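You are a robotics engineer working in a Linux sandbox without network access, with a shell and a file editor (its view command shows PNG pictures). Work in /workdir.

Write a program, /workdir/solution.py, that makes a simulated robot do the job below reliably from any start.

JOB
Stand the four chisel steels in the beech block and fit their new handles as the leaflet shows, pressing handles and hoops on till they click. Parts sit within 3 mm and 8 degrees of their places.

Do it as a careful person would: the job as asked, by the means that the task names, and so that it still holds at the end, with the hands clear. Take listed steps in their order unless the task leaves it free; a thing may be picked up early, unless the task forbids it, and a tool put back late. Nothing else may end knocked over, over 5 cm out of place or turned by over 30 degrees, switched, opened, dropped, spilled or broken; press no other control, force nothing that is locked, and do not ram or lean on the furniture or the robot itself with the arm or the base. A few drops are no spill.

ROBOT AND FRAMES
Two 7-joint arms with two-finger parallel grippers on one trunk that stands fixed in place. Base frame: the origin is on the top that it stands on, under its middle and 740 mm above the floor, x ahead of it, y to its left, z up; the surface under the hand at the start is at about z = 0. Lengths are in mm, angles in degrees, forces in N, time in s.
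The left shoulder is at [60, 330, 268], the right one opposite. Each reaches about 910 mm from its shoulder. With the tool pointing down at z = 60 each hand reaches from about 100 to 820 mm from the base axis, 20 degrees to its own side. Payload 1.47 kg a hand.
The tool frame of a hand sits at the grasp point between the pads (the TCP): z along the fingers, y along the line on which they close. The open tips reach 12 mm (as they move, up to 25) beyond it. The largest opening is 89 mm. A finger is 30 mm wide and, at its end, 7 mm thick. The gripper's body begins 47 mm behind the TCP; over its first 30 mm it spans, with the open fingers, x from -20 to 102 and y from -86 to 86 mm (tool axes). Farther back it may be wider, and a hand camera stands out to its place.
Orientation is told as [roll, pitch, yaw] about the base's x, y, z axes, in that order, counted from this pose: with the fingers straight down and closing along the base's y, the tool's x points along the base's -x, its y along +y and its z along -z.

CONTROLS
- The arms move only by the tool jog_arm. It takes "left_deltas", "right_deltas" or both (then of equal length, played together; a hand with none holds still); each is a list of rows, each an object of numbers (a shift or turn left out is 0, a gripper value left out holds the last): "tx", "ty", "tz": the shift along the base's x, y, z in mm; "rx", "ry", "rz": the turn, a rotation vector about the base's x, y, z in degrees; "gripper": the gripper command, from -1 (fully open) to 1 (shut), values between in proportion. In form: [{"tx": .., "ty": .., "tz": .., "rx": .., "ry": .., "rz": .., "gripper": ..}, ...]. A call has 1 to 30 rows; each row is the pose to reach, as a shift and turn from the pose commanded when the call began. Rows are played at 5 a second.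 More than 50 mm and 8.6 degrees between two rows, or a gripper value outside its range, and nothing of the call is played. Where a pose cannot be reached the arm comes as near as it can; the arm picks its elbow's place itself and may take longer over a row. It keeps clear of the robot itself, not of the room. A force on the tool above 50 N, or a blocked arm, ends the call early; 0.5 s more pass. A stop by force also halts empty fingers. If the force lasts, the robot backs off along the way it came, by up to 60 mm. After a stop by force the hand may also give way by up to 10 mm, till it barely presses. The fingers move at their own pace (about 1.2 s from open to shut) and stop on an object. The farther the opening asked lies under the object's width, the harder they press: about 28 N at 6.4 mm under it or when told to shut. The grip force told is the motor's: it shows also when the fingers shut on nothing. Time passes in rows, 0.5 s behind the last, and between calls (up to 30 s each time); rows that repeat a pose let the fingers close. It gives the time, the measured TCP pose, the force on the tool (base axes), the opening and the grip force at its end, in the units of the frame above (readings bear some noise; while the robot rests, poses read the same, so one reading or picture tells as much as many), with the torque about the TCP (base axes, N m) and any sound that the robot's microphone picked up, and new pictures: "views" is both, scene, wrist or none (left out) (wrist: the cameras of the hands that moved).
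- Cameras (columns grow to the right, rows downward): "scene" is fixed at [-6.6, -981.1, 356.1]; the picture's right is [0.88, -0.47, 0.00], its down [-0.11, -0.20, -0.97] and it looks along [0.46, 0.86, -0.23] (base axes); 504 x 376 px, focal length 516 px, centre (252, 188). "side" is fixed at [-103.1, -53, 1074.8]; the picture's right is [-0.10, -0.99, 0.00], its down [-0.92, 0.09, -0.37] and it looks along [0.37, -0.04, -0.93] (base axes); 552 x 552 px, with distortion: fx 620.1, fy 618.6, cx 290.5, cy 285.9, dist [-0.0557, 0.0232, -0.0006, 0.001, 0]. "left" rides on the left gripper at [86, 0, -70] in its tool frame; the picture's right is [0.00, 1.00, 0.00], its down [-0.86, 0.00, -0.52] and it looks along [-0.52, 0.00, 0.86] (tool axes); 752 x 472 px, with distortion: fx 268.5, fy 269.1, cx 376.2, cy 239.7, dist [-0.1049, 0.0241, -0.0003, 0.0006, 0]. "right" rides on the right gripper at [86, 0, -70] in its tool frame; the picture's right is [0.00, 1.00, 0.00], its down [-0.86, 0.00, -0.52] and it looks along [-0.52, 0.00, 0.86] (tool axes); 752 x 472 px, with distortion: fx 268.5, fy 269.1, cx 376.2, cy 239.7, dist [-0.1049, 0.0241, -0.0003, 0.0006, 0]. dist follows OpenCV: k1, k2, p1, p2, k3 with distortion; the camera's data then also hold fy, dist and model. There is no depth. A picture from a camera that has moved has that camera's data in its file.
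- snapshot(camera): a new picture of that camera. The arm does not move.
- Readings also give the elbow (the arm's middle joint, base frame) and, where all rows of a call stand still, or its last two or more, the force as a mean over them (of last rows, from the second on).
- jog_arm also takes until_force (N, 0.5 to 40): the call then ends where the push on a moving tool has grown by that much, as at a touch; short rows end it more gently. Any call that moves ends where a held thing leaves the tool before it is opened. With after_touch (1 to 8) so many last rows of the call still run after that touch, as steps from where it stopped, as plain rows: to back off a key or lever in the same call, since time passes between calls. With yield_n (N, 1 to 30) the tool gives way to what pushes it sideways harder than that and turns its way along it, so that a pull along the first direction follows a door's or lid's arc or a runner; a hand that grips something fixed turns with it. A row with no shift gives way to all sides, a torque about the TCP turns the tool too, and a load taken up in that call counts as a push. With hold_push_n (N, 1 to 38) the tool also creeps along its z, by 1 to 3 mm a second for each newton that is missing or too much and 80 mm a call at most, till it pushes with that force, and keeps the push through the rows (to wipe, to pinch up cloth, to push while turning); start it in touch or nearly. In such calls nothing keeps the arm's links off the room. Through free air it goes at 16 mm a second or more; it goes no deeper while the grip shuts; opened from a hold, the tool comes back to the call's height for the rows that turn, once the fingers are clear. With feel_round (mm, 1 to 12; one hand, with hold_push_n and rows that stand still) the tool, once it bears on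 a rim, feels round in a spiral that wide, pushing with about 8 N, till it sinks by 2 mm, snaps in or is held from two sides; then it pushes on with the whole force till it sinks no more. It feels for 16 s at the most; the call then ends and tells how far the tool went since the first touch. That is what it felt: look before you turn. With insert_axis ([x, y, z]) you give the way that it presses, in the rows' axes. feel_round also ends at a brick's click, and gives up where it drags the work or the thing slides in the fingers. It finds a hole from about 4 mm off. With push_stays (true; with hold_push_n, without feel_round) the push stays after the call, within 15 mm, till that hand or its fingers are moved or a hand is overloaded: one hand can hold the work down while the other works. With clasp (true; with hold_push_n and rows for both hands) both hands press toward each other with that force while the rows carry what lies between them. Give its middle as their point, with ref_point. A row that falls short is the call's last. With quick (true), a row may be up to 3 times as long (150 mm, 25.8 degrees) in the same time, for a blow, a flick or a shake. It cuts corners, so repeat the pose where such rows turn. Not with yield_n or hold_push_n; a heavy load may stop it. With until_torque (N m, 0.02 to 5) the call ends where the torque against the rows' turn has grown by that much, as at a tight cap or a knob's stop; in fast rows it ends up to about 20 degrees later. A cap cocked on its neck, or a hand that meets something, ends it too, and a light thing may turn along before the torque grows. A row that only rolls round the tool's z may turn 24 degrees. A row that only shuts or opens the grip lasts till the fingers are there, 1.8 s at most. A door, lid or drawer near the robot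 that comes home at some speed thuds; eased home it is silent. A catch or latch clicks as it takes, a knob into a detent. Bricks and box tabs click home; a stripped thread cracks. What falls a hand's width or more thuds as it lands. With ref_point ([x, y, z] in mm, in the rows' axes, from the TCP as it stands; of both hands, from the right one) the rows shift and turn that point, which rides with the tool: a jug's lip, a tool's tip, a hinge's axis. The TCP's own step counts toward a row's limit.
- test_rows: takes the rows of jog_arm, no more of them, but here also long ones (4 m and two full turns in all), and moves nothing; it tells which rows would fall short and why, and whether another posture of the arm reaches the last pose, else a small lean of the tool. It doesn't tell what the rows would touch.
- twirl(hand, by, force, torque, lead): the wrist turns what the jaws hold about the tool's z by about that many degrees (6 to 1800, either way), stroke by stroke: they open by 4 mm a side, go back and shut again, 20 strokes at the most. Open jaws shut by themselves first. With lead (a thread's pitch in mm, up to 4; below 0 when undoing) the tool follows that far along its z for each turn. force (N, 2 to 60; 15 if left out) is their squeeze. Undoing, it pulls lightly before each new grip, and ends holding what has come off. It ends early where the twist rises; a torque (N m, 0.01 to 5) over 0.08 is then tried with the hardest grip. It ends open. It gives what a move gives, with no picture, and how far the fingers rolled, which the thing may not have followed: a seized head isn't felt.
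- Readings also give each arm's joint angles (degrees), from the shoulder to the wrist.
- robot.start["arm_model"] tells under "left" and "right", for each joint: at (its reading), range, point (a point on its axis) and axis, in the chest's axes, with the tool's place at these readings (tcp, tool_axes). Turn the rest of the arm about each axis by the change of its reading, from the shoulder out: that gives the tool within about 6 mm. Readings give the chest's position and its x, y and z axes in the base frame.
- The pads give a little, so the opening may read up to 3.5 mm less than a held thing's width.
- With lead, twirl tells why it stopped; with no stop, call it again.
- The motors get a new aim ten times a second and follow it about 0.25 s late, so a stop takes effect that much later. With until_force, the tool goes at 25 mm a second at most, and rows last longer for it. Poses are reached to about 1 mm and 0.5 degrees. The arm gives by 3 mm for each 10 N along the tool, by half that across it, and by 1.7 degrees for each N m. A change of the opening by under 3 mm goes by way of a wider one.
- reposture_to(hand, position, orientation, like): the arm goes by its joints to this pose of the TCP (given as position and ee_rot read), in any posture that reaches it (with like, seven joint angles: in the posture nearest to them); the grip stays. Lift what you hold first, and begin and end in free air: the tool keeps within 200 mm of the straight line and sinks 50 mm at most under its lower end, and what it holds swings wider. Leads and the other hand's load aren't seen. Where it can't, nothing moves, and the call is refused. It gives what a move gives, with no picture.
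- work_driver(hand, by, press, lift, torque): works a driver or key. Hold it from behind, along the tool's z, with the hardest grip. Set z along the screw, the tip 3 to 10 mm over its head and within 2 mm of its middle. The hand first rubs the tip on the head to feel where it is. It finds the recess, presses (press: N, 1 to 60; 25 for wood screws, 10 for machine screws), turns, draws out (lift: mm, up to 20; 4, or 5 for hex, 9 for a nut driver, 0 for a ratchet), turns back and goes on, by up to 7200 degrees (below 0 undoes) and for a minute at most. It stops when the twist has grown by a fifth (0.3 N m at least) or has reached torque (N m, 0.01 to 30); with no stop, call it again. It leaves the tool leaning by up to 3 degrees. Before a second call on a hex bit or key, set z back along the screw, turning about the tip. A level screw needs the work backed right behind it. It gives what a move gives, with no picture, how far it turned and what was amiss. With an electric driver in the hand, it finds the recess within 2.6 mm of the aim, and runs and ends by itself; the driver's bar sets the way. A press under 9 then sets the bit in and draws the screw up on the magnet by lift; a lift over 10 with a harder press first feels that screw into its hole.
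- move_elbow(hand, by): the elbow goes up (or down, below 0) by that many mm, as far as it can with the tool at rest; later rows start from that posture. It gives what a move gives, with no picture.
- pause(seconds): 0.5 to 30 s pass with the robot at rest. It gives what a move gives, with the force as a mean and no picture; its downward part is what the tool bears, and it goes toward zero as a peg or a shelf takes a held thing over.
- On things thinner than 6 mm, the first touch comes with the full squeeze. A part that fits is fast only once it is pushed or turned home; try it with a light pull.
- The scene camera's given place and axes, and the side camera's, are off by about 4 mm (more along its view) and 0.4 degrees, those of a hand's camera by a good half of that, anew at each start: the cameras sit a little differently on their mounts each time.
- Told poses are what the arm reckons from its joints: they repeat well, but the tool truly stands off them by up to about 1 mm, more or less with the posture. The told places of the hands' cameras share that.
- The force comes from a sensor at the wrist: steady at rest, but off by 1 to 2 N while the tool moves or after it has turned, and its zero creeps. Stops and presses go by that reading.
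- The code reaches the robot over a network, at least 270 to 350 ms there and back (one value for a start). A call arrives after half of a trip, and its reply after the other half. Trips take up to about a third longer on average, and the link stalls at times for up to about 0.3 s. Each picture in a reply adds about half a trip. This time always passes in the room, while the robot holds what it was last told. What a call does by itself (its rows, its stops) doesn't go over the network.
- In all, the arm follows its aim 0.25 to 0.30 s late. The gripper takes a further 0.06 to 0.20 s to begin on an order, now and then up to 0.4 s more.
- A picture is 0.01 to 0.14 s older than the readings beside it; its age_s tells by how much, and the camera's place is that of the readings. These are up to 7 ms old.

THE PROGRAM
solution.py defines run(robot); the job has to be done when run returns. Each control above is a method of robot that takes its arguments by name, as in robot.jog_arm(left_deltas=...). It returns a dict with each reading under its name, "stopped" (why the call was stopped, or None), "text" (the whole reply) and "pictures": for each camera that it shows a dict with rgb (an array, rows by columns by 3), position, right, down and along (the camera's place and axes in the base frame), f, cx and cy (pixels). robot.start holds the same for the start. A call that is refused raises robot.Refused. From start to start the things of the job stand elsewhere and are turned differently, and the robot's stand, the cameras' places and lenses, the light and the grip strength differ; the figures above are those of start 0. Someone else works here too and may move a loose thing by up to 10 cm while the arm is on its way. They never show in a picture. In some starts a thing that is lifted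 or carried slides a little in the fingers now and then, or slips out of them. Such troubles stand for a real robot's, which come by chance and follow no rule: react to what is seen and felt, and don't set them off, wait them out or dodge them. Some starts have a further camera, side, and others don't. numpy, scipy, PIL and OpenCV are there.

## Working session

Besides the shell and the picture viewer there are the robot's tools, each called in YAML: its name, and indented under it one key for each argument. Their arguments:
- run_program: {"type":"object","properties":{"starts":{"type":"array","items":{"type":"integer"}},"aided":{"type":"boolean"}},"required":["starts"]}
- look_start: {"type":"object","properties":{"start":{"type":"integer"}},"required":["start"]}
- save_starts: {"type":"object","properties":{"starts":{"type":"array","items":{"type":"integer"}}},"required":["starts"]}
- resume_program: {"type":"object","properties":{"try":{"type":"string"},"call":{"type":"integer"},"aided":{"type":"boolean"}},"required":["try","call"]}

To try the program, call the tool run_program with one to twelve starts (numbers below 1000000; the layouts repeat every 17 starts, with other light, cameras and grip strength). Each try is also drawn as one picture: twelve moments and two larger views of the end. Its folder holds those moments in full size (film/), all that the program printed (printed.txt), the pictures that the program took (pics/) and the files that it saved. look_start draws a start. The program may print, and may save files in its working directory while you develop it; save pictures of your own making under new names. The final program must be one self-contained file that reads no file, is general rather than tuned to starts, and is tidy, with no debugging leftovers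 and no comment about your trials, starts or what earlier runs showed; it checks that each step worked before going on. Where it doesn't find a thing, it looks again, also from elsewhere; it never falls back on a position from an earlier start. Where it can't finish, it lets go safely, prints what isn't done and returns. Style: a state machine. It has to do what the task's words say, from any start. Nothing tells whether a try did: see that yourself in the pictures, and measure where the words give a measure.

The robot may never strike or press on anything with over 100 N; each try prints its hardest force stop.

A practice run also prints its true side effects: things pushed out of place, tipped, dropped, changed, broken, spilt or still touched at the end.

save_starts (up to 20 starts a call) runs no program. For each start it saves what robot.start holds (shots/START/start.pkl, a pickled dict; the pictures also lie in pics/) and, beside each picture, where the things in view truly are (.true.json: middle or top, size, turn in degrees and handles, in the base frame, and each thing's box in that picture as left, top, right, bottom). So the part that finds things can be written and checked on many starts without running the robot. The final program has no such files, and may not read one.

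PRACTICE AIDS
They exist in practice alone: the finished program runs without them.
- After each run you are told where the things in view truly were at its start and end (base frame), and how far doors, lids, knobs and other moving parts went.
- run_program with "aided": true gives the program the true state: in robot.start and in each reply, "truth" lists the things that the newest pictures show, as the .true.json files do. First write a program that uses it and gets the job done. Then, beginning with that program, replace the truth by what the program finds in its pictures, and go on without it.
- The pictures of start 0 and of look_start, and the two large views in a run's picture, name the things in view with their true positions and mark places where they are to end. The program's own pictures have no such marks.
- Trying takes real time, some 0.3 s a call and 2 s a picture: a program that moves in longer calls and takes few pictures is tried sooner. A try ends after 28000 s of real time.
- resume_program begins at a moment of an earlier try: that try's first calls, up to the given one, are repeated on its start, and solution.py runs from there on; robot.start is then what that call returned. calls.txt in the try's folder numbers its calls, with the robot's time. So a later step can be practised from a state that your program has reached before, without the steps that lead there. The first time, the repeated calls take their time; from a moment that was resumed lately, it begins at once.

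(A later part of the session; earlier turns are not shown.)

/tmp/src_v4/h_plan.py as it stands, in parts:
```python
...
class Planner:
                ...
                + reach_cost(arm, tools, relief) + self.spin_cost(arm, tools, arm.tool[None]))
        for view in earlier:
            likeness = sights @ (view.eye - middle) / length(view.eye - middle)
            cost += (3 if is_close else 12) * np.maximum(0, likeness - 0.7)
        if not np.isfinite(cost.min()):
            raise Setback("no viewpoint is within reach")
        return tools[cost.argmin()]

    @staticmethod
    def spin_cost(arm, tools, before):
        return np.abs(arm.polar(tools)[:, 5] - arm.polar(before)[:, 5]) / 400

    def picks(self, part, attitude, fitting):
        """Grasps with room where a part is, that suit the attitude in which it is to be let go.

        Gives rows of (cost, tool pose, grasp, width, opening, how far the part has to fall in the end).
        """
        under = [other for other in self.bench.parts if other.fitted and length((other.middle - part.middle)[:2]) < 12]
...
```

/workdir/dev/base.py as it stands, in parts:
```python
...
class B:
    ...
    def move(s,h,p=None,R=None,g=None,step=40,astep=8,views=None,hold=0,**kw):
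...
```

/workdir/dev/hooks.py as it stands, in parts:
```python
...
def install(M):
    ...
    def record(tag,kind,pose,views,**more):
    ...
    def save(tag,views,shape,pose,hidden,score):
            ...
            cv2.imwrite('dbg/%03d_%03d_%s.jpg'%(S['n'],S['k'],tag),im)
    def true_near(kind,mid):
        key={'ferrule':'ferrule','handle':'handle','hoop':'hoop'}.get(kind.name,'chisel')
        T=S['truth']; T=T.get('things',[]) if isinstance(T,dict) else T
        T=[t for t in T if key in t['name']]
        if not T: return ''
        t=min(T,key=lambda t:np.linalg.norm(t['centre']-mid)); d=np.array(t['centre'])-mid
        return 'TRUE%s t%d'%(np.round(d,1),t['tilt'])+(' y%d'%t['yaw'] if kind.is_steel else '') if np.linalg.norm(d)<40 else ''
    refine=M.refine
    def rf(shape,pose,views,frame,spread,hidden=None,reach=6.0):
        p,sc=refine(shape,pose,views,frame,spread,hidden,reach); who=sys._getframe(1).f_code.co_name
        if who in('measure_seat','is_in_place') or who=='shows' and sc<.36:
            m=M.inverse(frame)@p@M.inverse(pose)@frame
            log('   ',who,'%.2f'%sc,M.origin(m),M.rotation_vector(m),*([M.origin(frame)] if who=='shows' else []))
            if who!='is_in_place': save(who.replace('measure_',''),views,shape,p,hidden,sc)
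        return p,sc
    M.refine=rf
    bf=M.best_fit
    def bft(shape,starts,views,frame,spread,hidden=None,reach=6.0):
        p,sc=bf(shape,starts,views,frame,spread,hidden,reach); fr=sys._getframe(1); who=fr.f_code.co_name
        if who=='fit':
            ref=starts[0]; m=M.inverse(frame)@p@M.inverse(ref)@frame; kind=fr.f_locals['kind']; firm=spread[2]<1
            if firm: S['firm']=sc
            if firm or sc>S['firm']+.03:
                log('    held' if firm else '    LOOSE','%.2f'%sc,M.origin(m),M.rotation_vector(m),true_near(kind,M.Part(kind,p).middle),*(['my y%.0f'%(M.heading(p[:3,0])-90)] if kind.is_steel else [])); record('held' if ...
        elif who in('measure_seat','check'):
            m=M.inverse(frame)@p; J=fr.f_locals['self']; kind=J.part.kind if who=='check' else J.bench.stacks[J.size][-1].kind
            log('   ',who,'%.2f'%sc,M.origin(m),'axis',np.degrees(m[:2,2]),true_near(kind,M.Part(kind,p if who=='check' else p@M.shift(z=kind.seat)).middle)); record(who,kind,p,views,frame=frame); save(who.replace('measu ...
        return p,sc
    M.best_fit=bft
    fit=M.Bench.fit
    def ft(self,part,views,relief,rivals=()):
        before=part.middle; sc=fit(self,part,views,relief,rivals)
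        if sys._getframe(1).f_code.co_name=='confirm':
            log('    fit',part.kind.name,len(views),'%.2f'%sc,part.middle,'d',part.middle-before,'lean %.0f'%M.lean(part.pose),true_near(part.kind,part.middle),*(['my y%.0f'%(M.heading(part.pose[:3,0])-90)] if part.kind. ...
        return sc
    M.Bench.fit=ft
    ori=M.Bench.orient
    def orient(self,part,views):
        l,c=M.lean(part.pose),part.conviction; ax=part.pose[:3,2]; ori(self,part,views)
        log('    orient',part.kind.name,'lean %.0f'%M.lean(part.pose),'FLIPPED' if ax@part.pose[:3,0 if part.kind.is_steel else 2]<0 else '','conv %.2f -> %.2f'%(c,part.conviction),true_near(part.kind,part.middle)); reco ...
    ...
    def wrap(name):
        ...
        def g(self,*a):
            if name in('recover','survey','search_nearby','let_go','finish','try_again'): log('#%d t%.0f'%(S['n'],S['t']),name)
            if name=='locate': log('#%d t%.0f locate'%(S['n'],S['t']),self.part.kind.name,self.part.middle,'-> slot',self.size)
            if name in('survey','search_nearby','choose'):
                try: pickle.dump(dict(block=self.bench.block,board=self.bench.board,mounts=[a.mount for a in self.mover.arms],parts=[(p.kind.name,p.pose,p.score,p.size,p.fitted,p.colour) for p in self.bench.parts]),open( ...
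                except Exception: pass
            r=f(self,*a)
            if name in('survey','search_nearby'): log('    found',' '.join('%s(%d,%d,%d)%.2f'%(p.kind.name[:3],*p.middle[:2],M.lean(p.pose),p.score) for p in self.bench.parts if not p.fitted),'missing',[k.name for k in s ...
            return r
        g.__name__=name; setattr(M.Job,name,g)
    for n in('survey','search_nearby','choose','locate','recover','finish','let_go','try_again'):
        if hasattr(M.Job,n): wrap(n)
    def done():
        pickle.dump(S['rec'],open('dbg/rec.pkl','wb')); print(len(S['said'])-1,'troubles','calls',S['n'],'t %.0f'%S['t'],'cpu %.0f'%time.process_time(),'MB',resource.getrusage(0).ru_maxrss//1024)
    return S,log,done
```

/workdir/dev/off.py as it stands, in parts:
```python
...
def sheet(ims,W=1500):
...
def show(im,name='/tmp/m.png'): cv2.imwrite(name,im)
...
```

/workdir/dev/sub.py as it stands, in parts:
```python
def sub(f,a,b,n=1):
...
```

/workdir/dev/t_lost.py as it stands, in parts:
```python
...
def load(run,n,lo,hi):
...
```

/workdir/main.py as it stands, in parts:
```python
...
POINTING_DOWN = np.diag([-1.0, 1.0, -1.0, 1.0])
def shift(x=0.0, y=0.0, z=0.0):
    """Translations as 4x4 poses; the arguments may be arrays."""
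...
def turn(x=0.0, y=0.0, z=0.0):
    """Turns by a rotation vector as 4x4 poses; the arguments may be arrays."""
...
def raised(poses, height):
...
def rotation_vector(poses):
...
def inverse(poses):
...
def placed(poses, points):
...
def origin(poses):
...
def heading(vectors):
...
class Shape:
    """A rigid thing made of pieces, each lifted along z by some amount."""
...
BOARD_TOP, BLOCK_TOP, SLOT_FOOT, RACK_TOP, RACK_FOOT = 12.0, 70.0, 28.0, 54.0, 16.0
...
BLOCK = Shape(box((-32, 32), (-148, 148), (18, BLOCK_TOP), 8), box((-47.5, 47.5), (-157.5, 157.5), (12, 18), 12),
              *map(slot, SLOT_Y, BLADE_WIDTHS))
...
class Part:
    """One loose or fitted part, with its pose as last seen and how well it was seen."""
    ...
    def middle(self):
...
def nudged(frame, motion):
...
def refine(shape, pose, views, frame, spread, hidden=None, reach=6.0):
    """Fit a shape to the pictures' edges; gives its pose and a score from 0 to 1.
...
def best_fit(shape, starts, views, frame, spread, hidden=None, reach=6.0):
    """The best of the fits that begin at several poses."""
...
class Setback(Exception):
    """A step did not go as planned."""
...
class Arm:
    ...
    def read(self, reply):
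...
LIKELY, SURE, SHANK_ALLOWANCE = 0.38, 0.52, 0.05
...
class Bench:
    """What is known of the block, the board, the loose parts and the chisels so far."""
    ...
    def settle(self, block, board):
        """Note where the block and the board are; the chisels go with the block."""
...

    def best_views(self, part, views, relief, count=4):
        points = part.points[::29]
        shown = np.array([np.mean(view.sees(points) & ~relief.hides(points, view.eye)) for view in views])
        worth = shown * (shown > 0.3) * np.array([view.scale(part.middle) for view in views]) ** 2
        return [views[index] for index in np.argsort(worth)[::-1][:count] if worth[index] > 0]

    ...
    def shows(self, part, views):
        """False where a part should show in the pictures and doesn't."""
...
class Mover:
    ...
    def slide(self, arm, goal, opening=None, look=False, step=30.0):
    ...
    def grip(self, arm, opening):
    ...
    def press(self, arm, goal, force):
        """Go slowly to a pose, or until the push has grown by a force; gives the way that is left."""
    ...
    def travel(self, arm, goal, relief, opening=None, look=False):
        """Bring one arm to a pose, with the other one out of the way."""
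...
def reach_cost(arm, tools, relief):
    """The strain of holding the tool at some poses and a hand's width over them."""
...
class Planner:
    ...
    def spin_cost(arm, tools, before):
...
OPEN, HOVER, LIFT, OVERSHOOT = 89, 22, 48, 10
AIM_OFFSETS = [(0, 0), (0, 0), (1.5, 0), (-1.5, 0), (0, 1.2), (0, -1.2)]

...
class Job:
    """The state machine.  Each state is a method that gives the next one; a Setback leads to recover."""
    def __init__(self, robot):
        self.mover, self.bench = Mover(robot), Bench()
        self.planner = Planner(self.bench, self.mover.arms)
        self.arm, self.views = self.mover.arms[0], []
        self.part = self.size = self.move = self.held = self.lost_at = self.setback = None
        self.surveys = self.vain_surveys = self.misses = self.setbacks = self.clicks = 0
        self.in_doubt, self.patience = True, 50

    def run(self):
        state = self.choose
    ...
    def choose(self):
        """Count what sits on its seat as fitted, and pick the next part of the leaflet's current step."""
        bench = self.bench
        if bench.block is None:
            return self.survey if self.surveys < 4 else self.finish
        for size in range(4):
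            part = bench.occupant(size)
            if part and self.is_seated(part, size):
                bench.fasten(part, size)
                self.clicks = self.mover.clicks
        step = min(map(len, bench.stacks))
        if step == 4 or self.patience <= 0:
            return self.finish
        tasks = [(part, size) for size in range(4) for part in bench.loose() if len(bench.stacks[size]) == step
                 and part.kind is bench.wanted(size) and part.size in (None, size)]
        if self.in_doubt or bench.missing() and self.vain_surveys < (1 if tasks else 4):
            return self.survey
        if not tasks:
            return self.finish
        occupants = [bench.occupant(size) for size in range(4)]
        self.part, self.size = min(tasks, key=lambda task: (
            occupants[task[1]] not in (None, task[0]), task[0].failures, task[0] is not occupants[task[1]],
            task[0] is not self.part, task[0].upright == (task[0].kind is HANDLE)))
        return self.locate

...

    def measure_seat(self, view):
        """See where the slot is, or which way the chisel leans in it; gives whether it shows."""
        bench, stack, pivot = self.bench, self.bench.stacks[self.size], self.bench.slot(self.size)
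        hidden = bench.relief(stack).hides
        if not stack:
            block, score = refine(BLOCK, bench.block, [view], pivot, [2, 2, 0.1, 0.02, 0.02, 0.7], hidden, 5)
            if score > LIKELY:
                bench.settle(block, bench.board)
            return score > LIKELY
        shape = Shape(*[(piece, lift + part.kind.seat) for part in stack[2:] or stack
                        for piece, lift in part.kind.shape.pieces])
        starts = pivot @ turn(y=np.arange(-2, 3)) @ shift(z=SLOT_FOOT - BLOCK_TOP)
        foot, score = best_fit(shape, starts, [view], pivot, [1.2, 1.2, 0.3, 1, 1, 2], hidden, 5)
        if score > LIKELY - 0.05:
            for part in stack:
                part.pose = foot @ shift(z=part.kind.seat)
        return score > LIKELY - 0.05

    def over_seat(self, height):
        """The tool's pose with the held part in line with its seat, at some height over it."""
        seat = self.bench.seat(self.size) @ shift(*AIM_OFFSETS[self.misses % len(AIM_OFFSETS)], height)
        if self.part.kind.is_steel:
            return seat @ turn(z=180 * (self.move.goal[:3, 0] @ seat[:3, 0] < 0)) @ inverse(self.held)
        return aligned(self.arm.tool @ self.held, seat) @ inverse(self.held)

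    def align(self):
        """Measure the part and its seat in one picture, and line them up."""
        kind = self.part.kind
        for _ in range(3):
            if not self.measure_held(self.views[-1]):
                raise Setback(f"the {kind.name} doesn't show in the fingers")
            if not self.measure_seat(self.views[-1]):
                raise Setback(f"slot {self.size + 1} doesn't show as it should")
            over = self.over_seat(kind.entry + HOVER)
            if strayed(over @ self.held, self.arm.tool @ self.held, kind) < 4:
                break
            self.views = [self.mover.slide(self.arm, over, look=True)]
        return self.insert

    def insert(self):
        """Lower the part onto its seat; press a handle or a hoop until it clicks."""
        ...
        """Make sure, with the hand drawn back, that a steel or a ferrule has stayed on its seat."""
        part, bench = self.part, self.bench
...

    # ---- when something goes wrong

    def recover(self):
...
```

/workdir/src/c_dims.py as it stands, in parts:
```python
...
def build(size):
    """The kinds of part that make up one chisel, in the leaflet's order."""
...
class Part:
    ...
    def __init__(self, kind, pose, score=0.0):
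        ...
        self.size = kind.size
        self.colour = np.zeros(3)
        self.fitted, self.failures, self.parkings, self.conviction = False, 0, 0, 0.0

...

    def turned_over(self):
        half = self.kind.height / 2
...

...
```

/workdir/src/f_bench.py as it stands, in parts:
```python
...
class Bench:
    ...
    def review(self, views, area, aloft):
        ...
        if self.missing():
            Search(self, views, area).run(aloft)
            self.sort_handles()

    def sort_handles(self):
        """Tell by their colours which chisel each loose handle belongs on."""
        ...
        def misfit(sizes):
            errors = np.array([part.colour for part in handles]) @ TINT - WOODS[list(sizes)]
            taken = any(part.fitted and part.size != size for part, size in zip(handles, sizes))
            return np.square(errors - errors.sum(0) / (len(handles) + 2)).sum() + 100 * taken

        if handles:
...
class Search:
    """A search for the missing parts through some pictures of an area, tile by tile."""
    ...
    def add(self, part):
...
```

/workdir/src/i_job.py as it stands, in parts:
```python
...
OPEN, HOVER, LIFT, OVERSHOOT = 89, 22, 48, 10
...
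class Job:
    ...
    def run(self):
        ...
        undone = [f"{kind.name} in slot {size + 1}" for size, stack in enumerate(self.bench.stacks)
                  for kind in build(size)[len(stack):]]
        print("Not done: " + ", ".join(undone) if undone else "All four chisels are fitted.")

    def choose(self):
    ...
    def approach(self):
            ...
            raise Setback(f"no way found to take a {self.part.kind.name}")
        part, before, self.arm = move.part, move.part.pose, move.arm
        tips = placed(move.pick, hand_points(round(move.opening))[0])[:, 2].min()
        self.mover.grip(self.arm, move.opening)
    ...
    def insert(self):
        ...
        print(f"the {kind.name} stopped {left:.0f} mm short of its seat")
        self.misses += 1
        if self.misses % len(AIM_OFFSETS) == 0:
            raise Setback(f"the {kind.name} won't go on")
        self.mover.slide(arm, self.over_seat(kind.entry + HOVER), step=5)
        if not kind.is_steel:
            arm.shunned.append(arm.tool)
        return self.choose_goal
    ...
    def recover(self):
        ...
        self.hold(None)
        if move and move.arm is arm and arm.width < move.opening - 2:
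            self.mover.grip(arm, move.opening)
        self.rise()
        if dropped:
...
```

View /tmp/m.png

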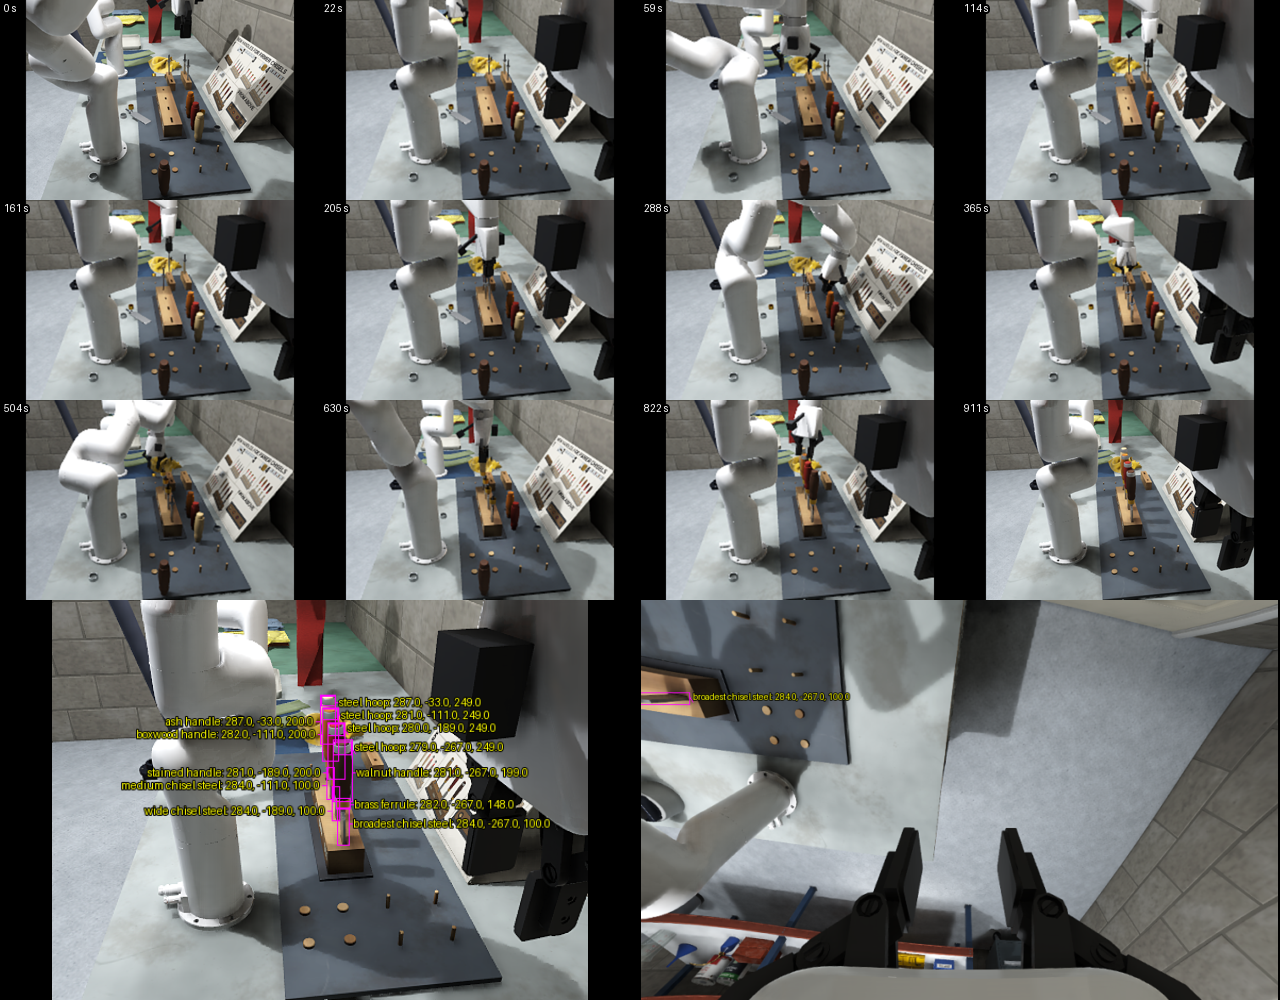

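```bash
cd /workdir; python - <<'E'
import sys; sys.path.insert(0,'dev')
from sub import sub
old=open('src/i_job.py').read()
a=old.index('    def measure_seat'); b=old.index('    def over_seat')
sub('i_job.py',old[a:b],'')
sub('i_job.py','''            if not self.measure_seat(self.views[-1]):
''','''            if not sight(self.views[-1], self.size):
''')
sub('i_job.py','''        kind = self.part.kind
        for _ in range(3):
''','''        kind = self.part.kind
        sight = self.bench.sight_slot if kind.is_steel else self.bench.sight_chisel
        for _ in range(3):
''')
sub('f_bench.py','''    def best_views(self''','''    def sight_slot(self, view, size):
        """Correct the block's pose from a close picture of a slot; gives whether it shows."""
        block, score = refine(BLOCK, self.block, [view], self.slot(size), [2, 2, 0.1, 0.02, 0.02, 0.7],
                              self.relief().hides, 5)
        if score > LIKELY:
            self.settle(block, self.board)
        return score > LIKELY

    def sight_chisel(self, view, size):
        """See which way a chisel leans in its slot; gives whether it shows."""
        stack, pivot = self.stacks[size], self.slot(size)
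        shape = Shape(*[(piece, lift + part.kind.seat) for part in stack[2:] or stack
                        for piece, lift in part.kind.shape.pieces])
        starts = pivot @ turn(y=np.arange(-2, 3)) @ shift(z=SLOT_FOOT - BLOCK_TOP)
        foot, score = best_fit(shape, starts, [view], pivot, [1.2, 1.2, 0.3, 1, 1, 2], self.relief(stack).hides, 5)
        if score > LIKELY - 0.05:
            for part in stack:
                part.pose = foot @ shift(z=part.kind.seat)
        return score > LIKELY - 0.05

    def tipping(self, size):
        """How far a chisel's top part stands off its slot's axis, across the row."""
        return placed(inverse(self.slot(size)), self.stacks[size][-1].middle[None])[0, 0]

    def best_views(self''')
sub('i_job.py','''        if step == 4 or self.patience <= 0:
            return self.finish
''','''        if self.patience <= 0:
            return self.finish
        if step == 4:
            return self.examine if self.unexamined else self.finish
''')
sub('i_job.py','''        self.in_doubt, self.patience = True, 50
''','''        self.in_doubt, self.patience = True, 50
        self.unexamined, self.nudges = [0, 1, 2, 3], []
''')
sub('i_job.py','''    # ---- when something goes wrong
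''','''    # ---- standing the chisels plumb

    def examine(self):
        """Look down on a finished chisel, with the fingers across the row, and see whether it stands plumb."""
        bench, self.size, self.move = self.bench, self.unexamined[0], None
        relief = bench.relief()
        tools = bench.slot(self.size, HOOP_GRIP + 32) @ turn(z=(90, -90)) @ POINTING_DOWN
        _, self.arm, tool = min(((cost + (arm is not self.arm), arm, tool) for arm in self.mover.arms
                                 for cost, tool in zip(reach_cost(arm, tools, relief) + self.planner.spin_cost(
                                     arm, tools, arm.tool[None]), tools)), key=lambda way: way[0])
        view = self.mover.travel(self.arm, tool, relief, HOOP_OPENING, look=True)
        if not (bench.sight_slot(view, self.size) and bench.sight_chisel(view, self.size)):
            raise Setback(f"chisel {self.size + 1} doesn't show as it should")
        if abs(bench.tipping(self.size)) > PLUMB and len(self.nudges) < 6:
            return self.nudge
        self.unexamined, self.nudges = self.unexamined[1:], []
        return self.choose

    def nudge(self):
        """Ease a chisel just past upright, where it leans least on a wall of its slot; farther if it fell back."""
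        arm, slot, tipping = self.arm, self.bench.slot(self.size), self.bench.tipping(self.size)
        side, hover = np.sign(tipping), self.arm.tool
        past = 1.2 + 0.6 * sum(self.nudges[-1:] == [side] for _ in self.nudges)
        self.nudges.append(side)
        hold, goal = (nudged(slot, [0, 0, 0, 0, np.degrees(offset / (HOOP_MIDDLE - BLOCK_TOP)), 0]) @ raised(hover, -32)
                      for offset in (tipping, -side * past))
        self.mover.slide(arm, raised(hold, 32))
        if self.mover.press(arm, hold, 4) > 3:
            raise Setback(f"the fingers did not get round hoop {self.size + 1}")
        self.mover.grip(arm, 0)
        self.mover.slide(arm, goal, step=1.5)
        self.mover.grip(arm, HOOP_OPENING)
        self.mover.slide(arm, raised(goal, 32), step=12)
        return self.examine

    # ---- when something goes wrong
''')
sub('i_job.py','''AIM_OFFSETS = [''','''HOOP_MIDDLE, HOOP_GRIP, HOOP_OPENING, PLUMB = 248.5, 268, 48, 2.3
AIM_OFFSETS = [''')

h=open('dev/hooks.py').read()
a=h.index("    refine=M.refine"); b=h.index("    fit=M.Bench.fit")
h=h[:a]+'''    refine=M.refine
    def rf(shape,pose,views,frame,spread,hidden=None,reach=6.0):
        p,sc=refine(shape,pose,views,frame,spread,hidden,reach); who=sys._getframe(1).f_code.co_name
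        if who in('sight_slot','is_in_place') or who=='shows' and sc<.36:
            m=M.inverse(frame)@p@M.inverse(pose)@frame
            log('   ',who,'%.2f'%sc,M.origin(m),M.rotation_vector(m),*([M.origin(frame)] if who=='shows' else []))
            if who!='is_in_place': save(who.replace('sight_',''),views,shape,p,hidden,sc)
        return p,sc
    M.refine=rf
    fh=M.find_held
    def fhd(kind,view,expected,pivot):
        p,sc=fh(kind,view,expected,pivot); m=M.inverse(pivot)@p@M.inverse(expected)@pivot
        log('    held','%.2f'%sc,M.origin(m),M.rotation_vector(m),true_near(kind,M.Part(kind,p).middle),*(['my y%.0f'%(M.heading(p[:3,0])-90)] if kind.is_steel else [])); record('held',kind,p,[view],start=expected,frame=pivot); save('held',[view],kind.shape,p,None,sc)
        return p,sc
    M.find_held=fhd
    bf=M.best_fit
    def bft(shape,starts,views,frame,spread,hidden=None,reach=6.0):
        p,sc=bf(shape,starts,views,frame,spread,hidden,reach); fr=sys._getframe(1); who=fr.f_code.co_name
        if who in('sight_chisel','check'):
            m=M.inverse(frame)@p; L=fr.f_locals; kind=L['part'].kind if who=='check' else L['stack'][-1].kind
            mid=M.Part(kind,p if who=='check' else p@M.shift(z=kind.seat)).middle
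            log('   ',who,'%.2f'%sc,M.placed(M.inverse(frame),mid[None])[0],'axis',np.degrees(m[:2,2]),mid,true_near(kind,mid)); record(who,kind,p,views,frame=frame); save(who.replace('sight_',''),views,shape,p,hidden,sc)
        return p,sc
    M.best_fit=bft
'''+h[b:]
h=h.replace("'let_go','finish','try_again'): log","'let_go','finish','try_again','nudge'): log").replace("'finish','let_go','try_again'):","'finish','let_go','try_again','nudge'):")
open('dev/hooks.py','w').write(h)
E
bash dev/build.sh; tail -3 runs/020_start65/calls.txt; ls runs/020_start65/dbg/*.pkl | tail -2; ls shots
cat > dev/resume_sol.py <<'E'
import sys,pickle,glob; sys.path.insert(0,'/workdir'); sys.path.insert(0,'/workdir/dev')
import main, hooks
RUN,STATE=open('/workdir/dev/resume.txt').read().split()
def run(robot):
    S,log,done=hooks.install(main)
    class R:
        start=pickle.load(open('/workdir/shots/%s/start.pkl'%RUN.split('start')[1],'rb'))
        def __getattr__(s,k): return getattr(robot,k)
    J=main.Job(R()); st=pickle.load(open('/workdir/runs/%s/dbg/state%03d.pkl'%(RUN,int(STATE)),'rb')); B=J.bench
    K={k.name:k for k in main.STEELS+[main.FERRULE,main.HANDLE,main.HOOP]}
    B.settle(st['block'],st['board'])
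    for a,m in zip(J.mover.arms,st['mounts']): a.read(robot.start); a.mount=m
    for nm,p,sc,size,fit,col in sorted(st['parts'],key=lambda r:K[r[0]].seat):
        q=main.Part(K[nm],p,sc); q.size,q.fitted,q.colour=size,fit,col; B.parts.append(q)
        if fit: B.stacks[size].append(q)
    J.in_doubt=False; J.surveys=1; J.clicks=-1
    try: J.run()
    except S['Abort']: print('ABORTED')
    finally: done()
E
echo 020_start65 416 > dev/resume.txt; cp dev/resume_sol.py solution.py; wc -l runs/020_start65/calls.txt; tail -4 runs/020_start65/log.txt
```

```text
416 905.4 s jog_arm
417 909.4 s jog_arm
418 911.3 s reposture_to
runs/020_start65/dbg/state397.pkl
runs/020_start65/dbg/state416.pkl
0
1
10
11
12
13
14
15
16
17
18
19
2
20
21
22
23
24
25
26
27
28
29
3
30
31
32
33
4
5
6
7
8
9
418 runs/020_start65/calls.txt
    measure_seat 0.63 [ -1.3   0.4 -42. ] axis [1.8 0.1] TRUE[ 1.  -0.7  0.5] t2
   #414 jog_arm 3 STOP row 11:  heard: snap [ 292.3 -266.6  268.5] F [-0.4  0.2 -2.3] w 26.7
#416 t905 finish
!! All four chisels are fitted.
```

save_starts:
  starts: [65]

```text
shots/65: start.pkl, pics/000_scene.true.json, pics/000_right.true.json, pics/000_left.true.json, pics/000_side.true.json
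```

resume_program:
  try: "020_start65"
  call: 416
  aided: true

```text
start 65: the program ran to its end; ended at 959 s after 24 calls; force stops 0; side effects: none; picture: runs/022_start65/film.png
truly, at the start (base frame, mm): narrow chisel steel middle [419.0, 85.0, 88.0], turned -90.0 degrees; brass ferrule middle [139.0, -60.0, 8.0], turned 141.0 degrees; medium chisel steel middle [339.0, 165.0, 88.0], turned -90.0 degrees; brass ferrule middle [268.0, 251.0, 13.0], turned -150.0 degrees; wide chisel steel middle [419.0, 165.0, 88.0], turned -90.0 degrees; brass ferrule middle [334.0, 214.0, 20.0], turned 8.0 degrees; broadest chisel steel middle [161.0, -141.0, 15.0], turned -142.0 degrees; brass ferrule middle [429.0, -159.0, 20.0], turned -139.0 degrees; ash handle middle [368.0, -326.0, 69.0], turned -43.0 degrees; steel hoop middle [107.0, -123.0, 6.0], turned -10.0 degrees; boxwood handle middle [371.0, -176.0, 69.0], turned 133.0 degrees; steel hoop middle [25.0, -441.0, 6.0], turned 52.0 degrees; stained handle middle [371.0, -256.0, 69.0], turned 46.0 degrees; steel hoop middle [456.0, -270.0, 18.0], turned -14.0 degrees; walnut handle middle [224.0, -527.0, 69.0], turned 82.0 degrees; steel hoop middle [378.0, -119.0, 18.0], turned 12.0 degrees
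truly, at the end (base frame, mm): narrow chisel steel middle [286.0, -33.0, 100.0], turned -90.0 degrees; brass ferrule middle [286.0, -189.0, 148.0], turned 96.0 degrees; medium chisel steel middle [286.0, -111.0, 100.0], turned -90.0 degrees; brass ferrule middle [285.0, -266.0, 148.0], turned -173.0 degrees; wide chisel steel middle [286.0, -189.0, 100.0], turned -90.0 degrees; brass ferrule middle [286.0, -34.0, 148.0], turned -21.0 degrees; broadest chisel steel middle [286.0, -266.0, 100.0], turned -90.0 degrees; brass ferrule middle [286.0, -111.0, 148.0], turned -125.0 degrees; ash handle middle [286.0, -33.0, 200.0], turned 17.0 degrees; steel hoop middle [286.0, -111.0, 249.0], turned 5.0 degrees; boxwood handle middle [286.0, -111.0, 200.0], turned 147.0 degrees; steel hoop middle [286.0, -189.0, 249.0], turned -174.0 degrees; stained handle middle [286.0, -189.0, 200.0], turned 61.0 degrees; steel hoop middle [286.0, -266.0, 249.0], turned -13.0 degrees; walnut handle middle [286.0, -266.0, 200.0], turned 82.0 degrees; steel hoop middle [287.0, -33.0, 249.0], turned 28.0 degrees
#24 All four chisels are fitted.
0 troubles calls 24 t 959 cpu 2 MB 125
```

```bash
cd /workdir; cat runs/022_start65/log.txt | cut -c1-170; python - <<'E'
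import json
print([ (t['name'],t['centre']) for t in (lambda T:T.get('things',T) if isinstance(T,dict) else T)(json.load(open('shots/65/pics/000_scene.true.json')))][:30])
E
```

```text
    sight_slot 0.79 [-0.6 -0.2 -0. ] [-0. -0. -0.]
    sight_chisel 0.65 [  1.7   0.7 178.3] axis [0.4 0.1] [285.6 -32.5 247.7] TRUE[ 1.4 -0.5  1.3] t0
    sight_slot 0.68 [-0.1  1.5 -0. ] [ 0.   0.  -0.2]
    sight_chisel 0.64 [  1.   -0.7 178.3] axis [ 0.2 -0.2] [ 284.9 -110.4  247.6] TRUE[ 1.1 -0.6  1.4] t0
    sight_slot 0.70 [-0.1 -0.8 -0. ] [-0.  0. -0.]
    sight_chisel 0.62 [  0.7  -0.2 178.3] axis [ 0.3 -0.1] [ 284.4 -188.8  247.6] TRUE[ 1.6 -0.2  1.4] t0
    sight_slot 0.71 [ 0.3  0.2 -0. ] [0.  0.  0.1]
    sight_chisel 0.57 [ -5.3  -0.8 178.3] axis [-1.5 -0.1] [ 278.6 -267.2  247.6] TRUE[0.4 0.2 1.4] t2
#14 t938 nudge
   #16 jog_arm 4  [ 278.  -266.8  267.6] F [0.  0.2 0.4] w 48.1
    sight_slot 0.76 [-0.2  0.3  0. ] [-0.  0.  0.]
    sight_chisel 0.57 [  0.9  -0.6 178.3] axis [0.1 0. ] [ 284.6 -266.6  247.7] TRUE[1.4 0.6 1.3] t0
#22 t953 finish
!! All four chisels are fitted.
[('narrow chisel steel', [419.0, 85.0, 88.0]), ('brass ferrule', [139.0, -60.0, 8.0]), ('medium chisel steel', [339.0, 165.0, 88.0]), ('brass ferrule', [268.0, 251.0, 13.0]), ('wide chisel steel', [419.0, 165.0, 88.0]), ('brass ferrule', [334.0, 214.0, 20.0]), ('broadest chisel steel', [161.0, -141.0, 15.0]), ('brass ferrule', [429.0, -159.0, 20.0]), ('ash handle', [368.0, -326.0, 69.0]), ('steel hoop', [107.0, -123.0, 6.0]), ('boxwood handle', [371.0, -176.0, 69.0]), ('steel hoop', [25.0, -441.0, 6.0]), ('stained handle', [371.0, -256.0, 69.0]), ('steel hoop', [456.0, -270.0, 18.0]), ('walnut handle', [224.0, -527.0, 69.0]), ('steel hoop', [378.0, -119.0, 18.0])]
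```

```bash
cd /workdir; python - <<'E'
import sys; sys.path.insert(0,'dev')
from sub import sub
old=open('src/i_job.py').read()
a=old.index('    def examine(self):'); b=old.index('    # ---- when something goes wrong')
sub('i_job.py',old[a:b],'''    def examine(self):
        """Look down on a finished chisel, with the fingers across the row, and see whether it stands plumb."""
        bench, size, self.opening = self.bench, self.size, HOOP_OPENING
        self.examined[size] += 1
        self.arm, tool = self.planner.across_row(size, HOOP_GRIP + 32, self.arm)
        view = self.mover.travel(self.arm, tool, bench.relief(), self.opening, look=True)
        if not (bench.sight_slot(view, size) and bench.sight_chisel(view, size)):
            self.arm.shunned.append(tool)
            raise Setback(f"chisel {size + 1} doesn't show as it should")
        if abs(bench.tipping(size)) < PLUMB:
            self.plumb.add(size)
        return self.choose if size in self.plumb else self.nudge

    def nudge(self):
        """Ease a chisel just past upright, where it leans least on a wall of its slot; farther if it fell back."""
        arm, slot, tipping = self.arm, self.bench.slot(self.size), self.bench.tipping(self.size)
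        side = np.sign(tipping)
        past = 1.2 + 0.6 * self.nudged[self.size, side]
        self.nudged[self.size, side] += 1
        hold, goal = (nudged(slot, [0, 0, 0, 0, np.degrees(offset / (HOOP_MIDDLE - BLOCK_TOP)), 0])
                      @ raised(arm.tool, -32) for offset in (tipping, -side * past))
        self.mover.slide(arm, raised(hold, 32))
        if self.mover.press(arm, hold, 4) > 3:
            raise Setback(f"the fingers did not get round hoop {self.size + 1}")
        self.mover.grip(arm, 0)
        self.mover.slide(arm, goal, step=1.5)
        self.mover.grip(arm, self.opening)
        self.mover.slide(arm, raised(goal, 32), step=12)
        return self.choose

''')
sub('i_job.py','''            return self.examine if self.unexamined else self.finish
''','''            self.size = next((size for size in range(4) if size not in self.plumb and self.examined[size] < 7), None)
            return self.finish if self.size is None else self.examine
''')
sub('i_job.py','''        self.unexamined, self.nudges = [0, 1, 2, 3], []
''','''        self.opening, self.plumb = OPEN, set()
        self.examined, self.nudged = collections.Counter(), collections.Counter()
''')
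sub('i_job.py','''                  for kind in build(size)[len(stack):]]
''','''                  for kind in build(size)[len(stack):]]
        undone = undone or [f"chisel {size + 1} was not seen to stand plumb" for size in {0, 1, 2, 3} - self.plumb]
''')
sub('i_job.py','''        part, before, self.arm = move.part, move.part.pose, move.arm
''','''        part, before, self.arm, self.opening = move.part, move.part.pose, move.arm, move.opening
''')
sub('i_job.py','''        if move and move.arm is arm and arm.width < move.opening - 2:
            self.mover.grip(arm, move.opening)
''','''        if arm.width < self.opening - 2:
            self.mover.grip(arm, self.opening)
''')
sub('i_job.py','''        self.misses += 1
        if self.misses % len(AIM_OFFSETS) == 0:
''','''        self.misses += 1
        if kind.clicks and left < 3:
            self.part.doubt(self.size)
            raise Setback(f"the {kind.name} won't click")
        if self.misses % len(AIM_OFFSETS) == 0:
''')
sub('c_dims.py','''    def turned_over(self):''','''    def doubt(self, size):
        """Note that it would not click onto a chisel: it may be upside down, or belong on another."""
        self.conviction -= 0.08
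        self.refusals[size] += 1

    def turned_over(self):''')
sub('c_dims.py','self.colour = np.zeros(3)\n','self.colour, self.refusals = np.zeros(3), [0] * 4\n')
sub('f_bench.py','''            taken = any(part.fitted and part.size != size for part, size in zip(handles, sizes))
            return np.square(errors - errors.sum(0) / (len(handles) + 2)).sum() + 100 * taken
''','''            against = sum(100 * (part.fitted and part.size != size) + 0.07 * part.refusals[size]
                          for part, size in zip(handles, sizes))
            return np.square(errors - errors.sum(0) / (len(handles) + 2)).sum() + against
''')
sub('f_bench.py','''            Search(self, views, area).run(aloft)
            self.sort_handles()''','''            Search(self, views, area).run(aloft)
        self.sort_handles()''')
sub('h_plan.py','''    @staticmethod
    def spin_cost''','''    def across_row(self, size, height, favourite):
        """An arm, and a tool pose over a slot with the fingers on either side of the row."""
        tools, relief = self.bench.slot(size, height) @ turn(z=(90, -90)) @ POINTING_DOWN, self.bench.relief()
        costs = np.array([reach_cost(arm, tools, relief) + self.spin_cost(arm, tools, arm.tool[None])
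                          + (arm is not favourite) for arm in self.arms])
        arm, spin = np.unravel_index(costs.argmin(), costs.shape)
        return self.arms[arm], tools[spin]

    @staticmethod
    def spin_cost''')
E
bash dev/build.sh; cp dev/wrapper.py solution.py; sed -n '/^#9[0-9] /,/^#13/p' runs/020_start57/log.txt | cut -c1-200 | head -30
```

```text
(no output)
```

```bash
cd /workdir; grep -n -B8 -A14 "did not get hold" runs/020_start57/log.txt | cut -c1-200; grep -n "!!" runs/020_start6[45]/log.txt runs/020_start51/log.txt | grep -v "short of its seat" | cut -c1-250; grep -n REHEARSAL runs/020_start*/log.txt | cut -c1-330
```

```text
27-    measure_seat 0.89 [-0.1 -0.2  0. ] [ 0. -0. -0.]
28-   #86 jog_arm 3 STOP row 23:  [336.3 -39.8 166.7] F [ 0.   0.1 -0.1] w 6.6
29-    check 0.57 [ -1.4   0.1 -41.3] axis [1.5 0. ] TRUE[ 0.5  0.5 -0.2] t1 y-90
30-#88 t213 locate 30 mm steel [217.2 154.5  14.5] -> slot 3
31-    fit 30 mm steel 1 0.58 [217.6 154.2  14.4] d [ 0.4 -0.4 -0.1] lean 90 TRUE[-0.6 -0.2  0.6] t90 y-123
32-    fit 30 mm steel 2 0.68 [217.4 154.1  13.9] d [-0.2 -0.1 -0.5] lean 90 TRUE[-0.4 -0.1  1.1] t90 y-123
33-    plan 30 mm steel right 14.6 PARK [489.1   0.9  13.4] +0 -4 w 30 46
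34-   #101 jog_arm 4  [217.  154.   39.5] F [0.2 0.2 0.1] w 45.6
35:!! take: the fingers did not get hold of the 30 mm steel
36-#102 t250 recover
37-#104 t254 search_nearby
38-    is_in_place 0.84 [0.2 0.5 0.4] [-0.  -0.   0.1]
39-    is_in_place 0.77 [ 0.3 -0.6  0.7] [-0.  -0.   0.1]
40-    found han(171,-170,0)0.78 han(496,-133,0)0.75 han(534,-252,0)0.74 han(433,-47,0)0.68 fer(263,346,0)0.82 fer(251,-26,0)0.82 fer(422,12,0)0.79 fer(242,198,0)0.78 30 (217,154,90)0.68 hoo(244,-95,0
41-#117 t289 locate 30 mm steel [217.4 154.1  13.9] -> slot 3
42-    fit 30 mm steel 1 0.63 [213.1 148.7  13.7] d [-4.3 -5.3 -0.2] lean 90 TRUE[-0.1  0.3  1.3] t90 y-120
43-    fit 30 mm steel 1 0.63 [213.1 148.6  13.9] d [ 0.  -0.1  0.2] lean 90 TRUE[-0.1  0.4  1.1] t90 y-120
44-    fit 30 mm steel 2 0.71 [213.2 148.9  13.3] d [ 0.1  0.2 -0.6] lean 90 TRUE[-0.2  0.1  1.7] t90 y-120
45-    plan 30 mm steel left 15.5 PARK [489.1   0.9  13.4] +0 -4 w 30 46
46-   #127 jog_arm 4  [208.3 152.   38.4] F [ 0.1 -0.3  0.4] w 45.6
47-    held 0.70 [-0.5  0.5 -0.6] [-0.1 -0.3 -1.6] TRUE[-0.2  0.1  1. ] t86 y-165 my y-8
48-    LOOSE 0.77 [-1.4  0.5 -0.9] [-0.1 -0.6 -1.4] TRUE[-0.3  0.3  0.1] t86 y-165 my y-5
49-   #134 jog_arm 3 STOP row 18:  [469.9  74.7  43.4] F [ 0.1 -0.2  0.3] w 30.0
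runs/020_start64/log.txt:99:!! approach: the right arm can't get there
runs/020_start64/log.txt:107:!! carry: no way found for the right arm
runs/020_start64/log.txt:227:!! All four chisels are fitted.
runs/020_start65/log.txt:189:!! All four chisels are fitted.
runs/020_start51/log.txt:104:!! a ferrule is not where it was
runs/020_start51/log.txt:160:!! take: the right arm was stopped: stopped in row 6 (right hand): the held thing left the tool; the commanded pose is now the measured one ('right', [18.9, -29.5, 3.2, 171.3, 13.7, 69.9, 12.7], [149.2, -247.7, 80.1], [0.
runs/020_start51/log.txt:162:!! a handle is not where it was
runs/020_start51/log.txt:274:!! All four chisels are fitted.
runs/020_start57/log.txt:97:    REHEARSAL failed right [244.6 193.7  65.9] (row 25: the arm would meet the other arm; short by 11.0 mm and 1.0 degrees; another posture of the arm reaches the last [-57.4   6.7  -5.2  80.5   0.8  92.9 -70.4]
runs/020_start60/log.txt:2:    REHEARSAL failed left [400. 130. 230.] (row 30: the arm would meet the robot's body; short by 3.0 mm and 135.0 degrees; another posture of the arm reaches the  [-62.  -21.2  31.6 119.2  11.2  79.3 145.8]
runs/020_start64/log.txt:2:    REHEARSAL failed left [400. 130. 230.] (row 30: joint 2, 7 at its end (1 is at the shoulder); short by 7.0 mm and 330.0 degrees; another posture of the arm rea [-40.3 -30.4  23.  128.   11.6  80.5 158. ]
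runs/020_start64/log.txt:98:    REHEARSAL failed right [190.9 119.9  67.7] (row 20: the arm would meet the robot's body; short by 27.0 mm and 1.0 degrees; another posture of the arm reaches the l [-175.8  -25.7   93.6   79.9   25.9   97.5  -84.8]
```

```bash
cd /workdir/dev; sed -n 95,106p ../runs/020_start57/calls.txt; ls ../runs/020_start57/dbg | grep -E "^(09[0-9]|10[0-9]|11[0-9]|12[0-9])_" | tr '\n' ' '; sed -n 88,125p ../runs/020_start64/log.txt | cut -c1-200; cat > v.py <<'E'
from off import *
F=[f for f in sorted(glob.glob('/workdir/runs/020_start57/pics/*.png')) if 118<=int(os.path.basename(f)[:3])<=140]
print(F); show(sheet([cv2.imread(f) for f in F[:4]],1520))
E
python v.py
```

```text
95 233.5 s reposture_to
96 233.8 s test_rows
97 240.7 s jog_arm
98 242.8 s jog_arm
99 243.3 s test_rows
100 244.7 s jog_arm
101 247.6 s jog_arm
102 249.7 s jog_arm
103 251.7 s jog_arm
104 254.4 s jog_arm
105 262.1 s jog_arm
106 264.6 s jog_arm
090_016_fit.jpg 092_017_fit.jpg 092_018_fit.jpg 119_019_fit.jpg 119_020_fit.jpg 121_021_fit.jpg 121_022_fit.jpg    #201 jog_arm 4  [159.2  78.7  29.6] F [-0.2  0.   0.1] w 47.4
    held 0.43 [-0.7  0.4  0.3] [0.6 0.1 0. ] TRUE[-0.5  1.2  0. ] t88
    LOOSE 0.60 [0.4 0.4 1.7] [ 0.6 -0.4  0. ] TRUE[-0.5 -0.3  1.2] t88
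   #209 jog_arm 3 STOP row 13:  [460.4  94.7  40.7] F [0.2 0.1 0.4] w 30.3
#211 t482 locate ferrule [205.5 119.1  14.2] -> slot 3
   #212 jog_arm   out of reach, approached as far as the arm can: row 29 (row 29: joint 1 at its end (1 is at the shoulder); short by 17.0 mm and 2.0 degrees) [ 309.5 -763.9  397.8] F [-0.1  0.2  0.1]
    fit ferrule 1 0.65 [205.  119.7  13.5] d [-0.5  0.6 -0.7] lean 40 TRUE[ 0.  -1.7  0.5] t42
    fit ferrule 2 0.63 [205.1 120.   13.1] d [ 0.1  0.3 -0.3] lean 41 TRUE[-0.1 -2.   0.9] t42
    orient ferrule lean 41  conv 0.27 -> 0.47 TRUE[-0.1 -2.   0.9] t42
    plan ferrule right 9.6 PARK [459.7 211.5  11.2] +11 -30 w 23 39
    REHEARSAL failed right [190.9 119.9  67.7] (row 20: the arm would meet the robot's body; short by 27.0 mm and 1.0 degrees; another posture of the arm reaches the l [-175.8  -25.7   93.6   79.9   2
!! approach: the right arm can't get there
#221 t509 recover
#222 t511 locate ferrule [205.1 120.   13.1] -> slot 3
    fit ferrule 1 0.65 [205.1 120.1  12.7] d [ 0.   0.1 -0.5] lean 39 TRUE[-0.1 -2.1  1.3] t42
    fit ferrule 2 0.63 [204.9 120.   13.3] d [-0.2 -0.2  0.6] lean 41 TRUE[ 0.1 -2.   0.7] t42
    orient ferrule lean 41  conv 0.47 -> 0.62 TRUE[ 0.1 -2.   0.7] t42
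    plan ferrule right 11.0 PARK [239.9 451.6  11.5] +4 +45 w 23 39
   #237 jog_arm 4  [196.1 119.6  37.3] F [-0.1  0.1  0.1] w 39.2
!! carry: no way found for the right arm
#239 t552 recover
#239 t552 try_again
    held 0.51 [-0.4  0.9 -0. ] [-0.1 -0.8 -0. ] TRUE[ 0.1 -0.6  0.3] t93
    LOOSE 0.55 [-0.6  1.1 -1.4] [-0.7 -4.5 -0. ] TRUE[-1.2 -0.9 -0.1] t93
   #246 jog_arm 3  [217.2 155.   40.7] F [ 0.   0.  -0.2] w 22.9
#248 t569 locate ferrule [239.7 161.6  22.5] -> slot 3
    fit ferrule 1 0.58 [239.6 161.6  22.1] d [-0.   0.  -0.4] lean 89 TRUE[ 0.4 -1.6  0.9] t90
    fit ferrule 3 0.62 [239.4 160.8  23.5] d [-0.2 -0.9  1.4] lean 90 TRUE[ 0.6 -0.8 -0.5] t90
    orient ferrule lean 90  conv 0.62 -> 0.47 TRUE[ 0.6 -0.8 -0.5] t90
    plan ferrule right 21.5 PARK [239.6 111.6  11. ] +45 -45 w 23 39
   #268 jog_arm 4  [228.1 157.3  42.8] F [-0.1  0.   0.1] w 39.2
    held 0.64 [ 1.9  0.  -0.3] [ 0.3 -0.4  0. ] TRUE[-1.6 -0.3  0.7] t1
    LOOSE 0.67 [0.3 0.  0.1] [ 0.6 -2.6  0. ] TRUE[ 0.  -0.2  0.4] t1
   #275 jog_arm 3 STOP row 14:  [218.3 111.5  40.4] F [-0.2 -0.1  0.2] w 23.3
#277 t644 locate ferrule [239.6 111.6  19. ] -> slot 3
    fit ferrule 1 0.74 [238.6 112.7  19. ] d [-1.   1.1  0. ] lean 0 TRUE[-0.6 -1.7  1. ] t0
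    fit ferrule 2 0.70 [239.5 112.1  19. ] d [ 0.9 -0.6  0. ] lean 0 TRUE[-1.5 -1.1  1. ] t0
    orient ferrule lean 0  conv 0.47 -> 0.46 TRUE[-1.5 -1.1  1. ] t0
['/workdir/runs/020_start57/pics/123_right.png', '/workdir/runs/020_start57/pics/136_left.png', '/workdir/runs/020_start57/pics/139_left.png']
```

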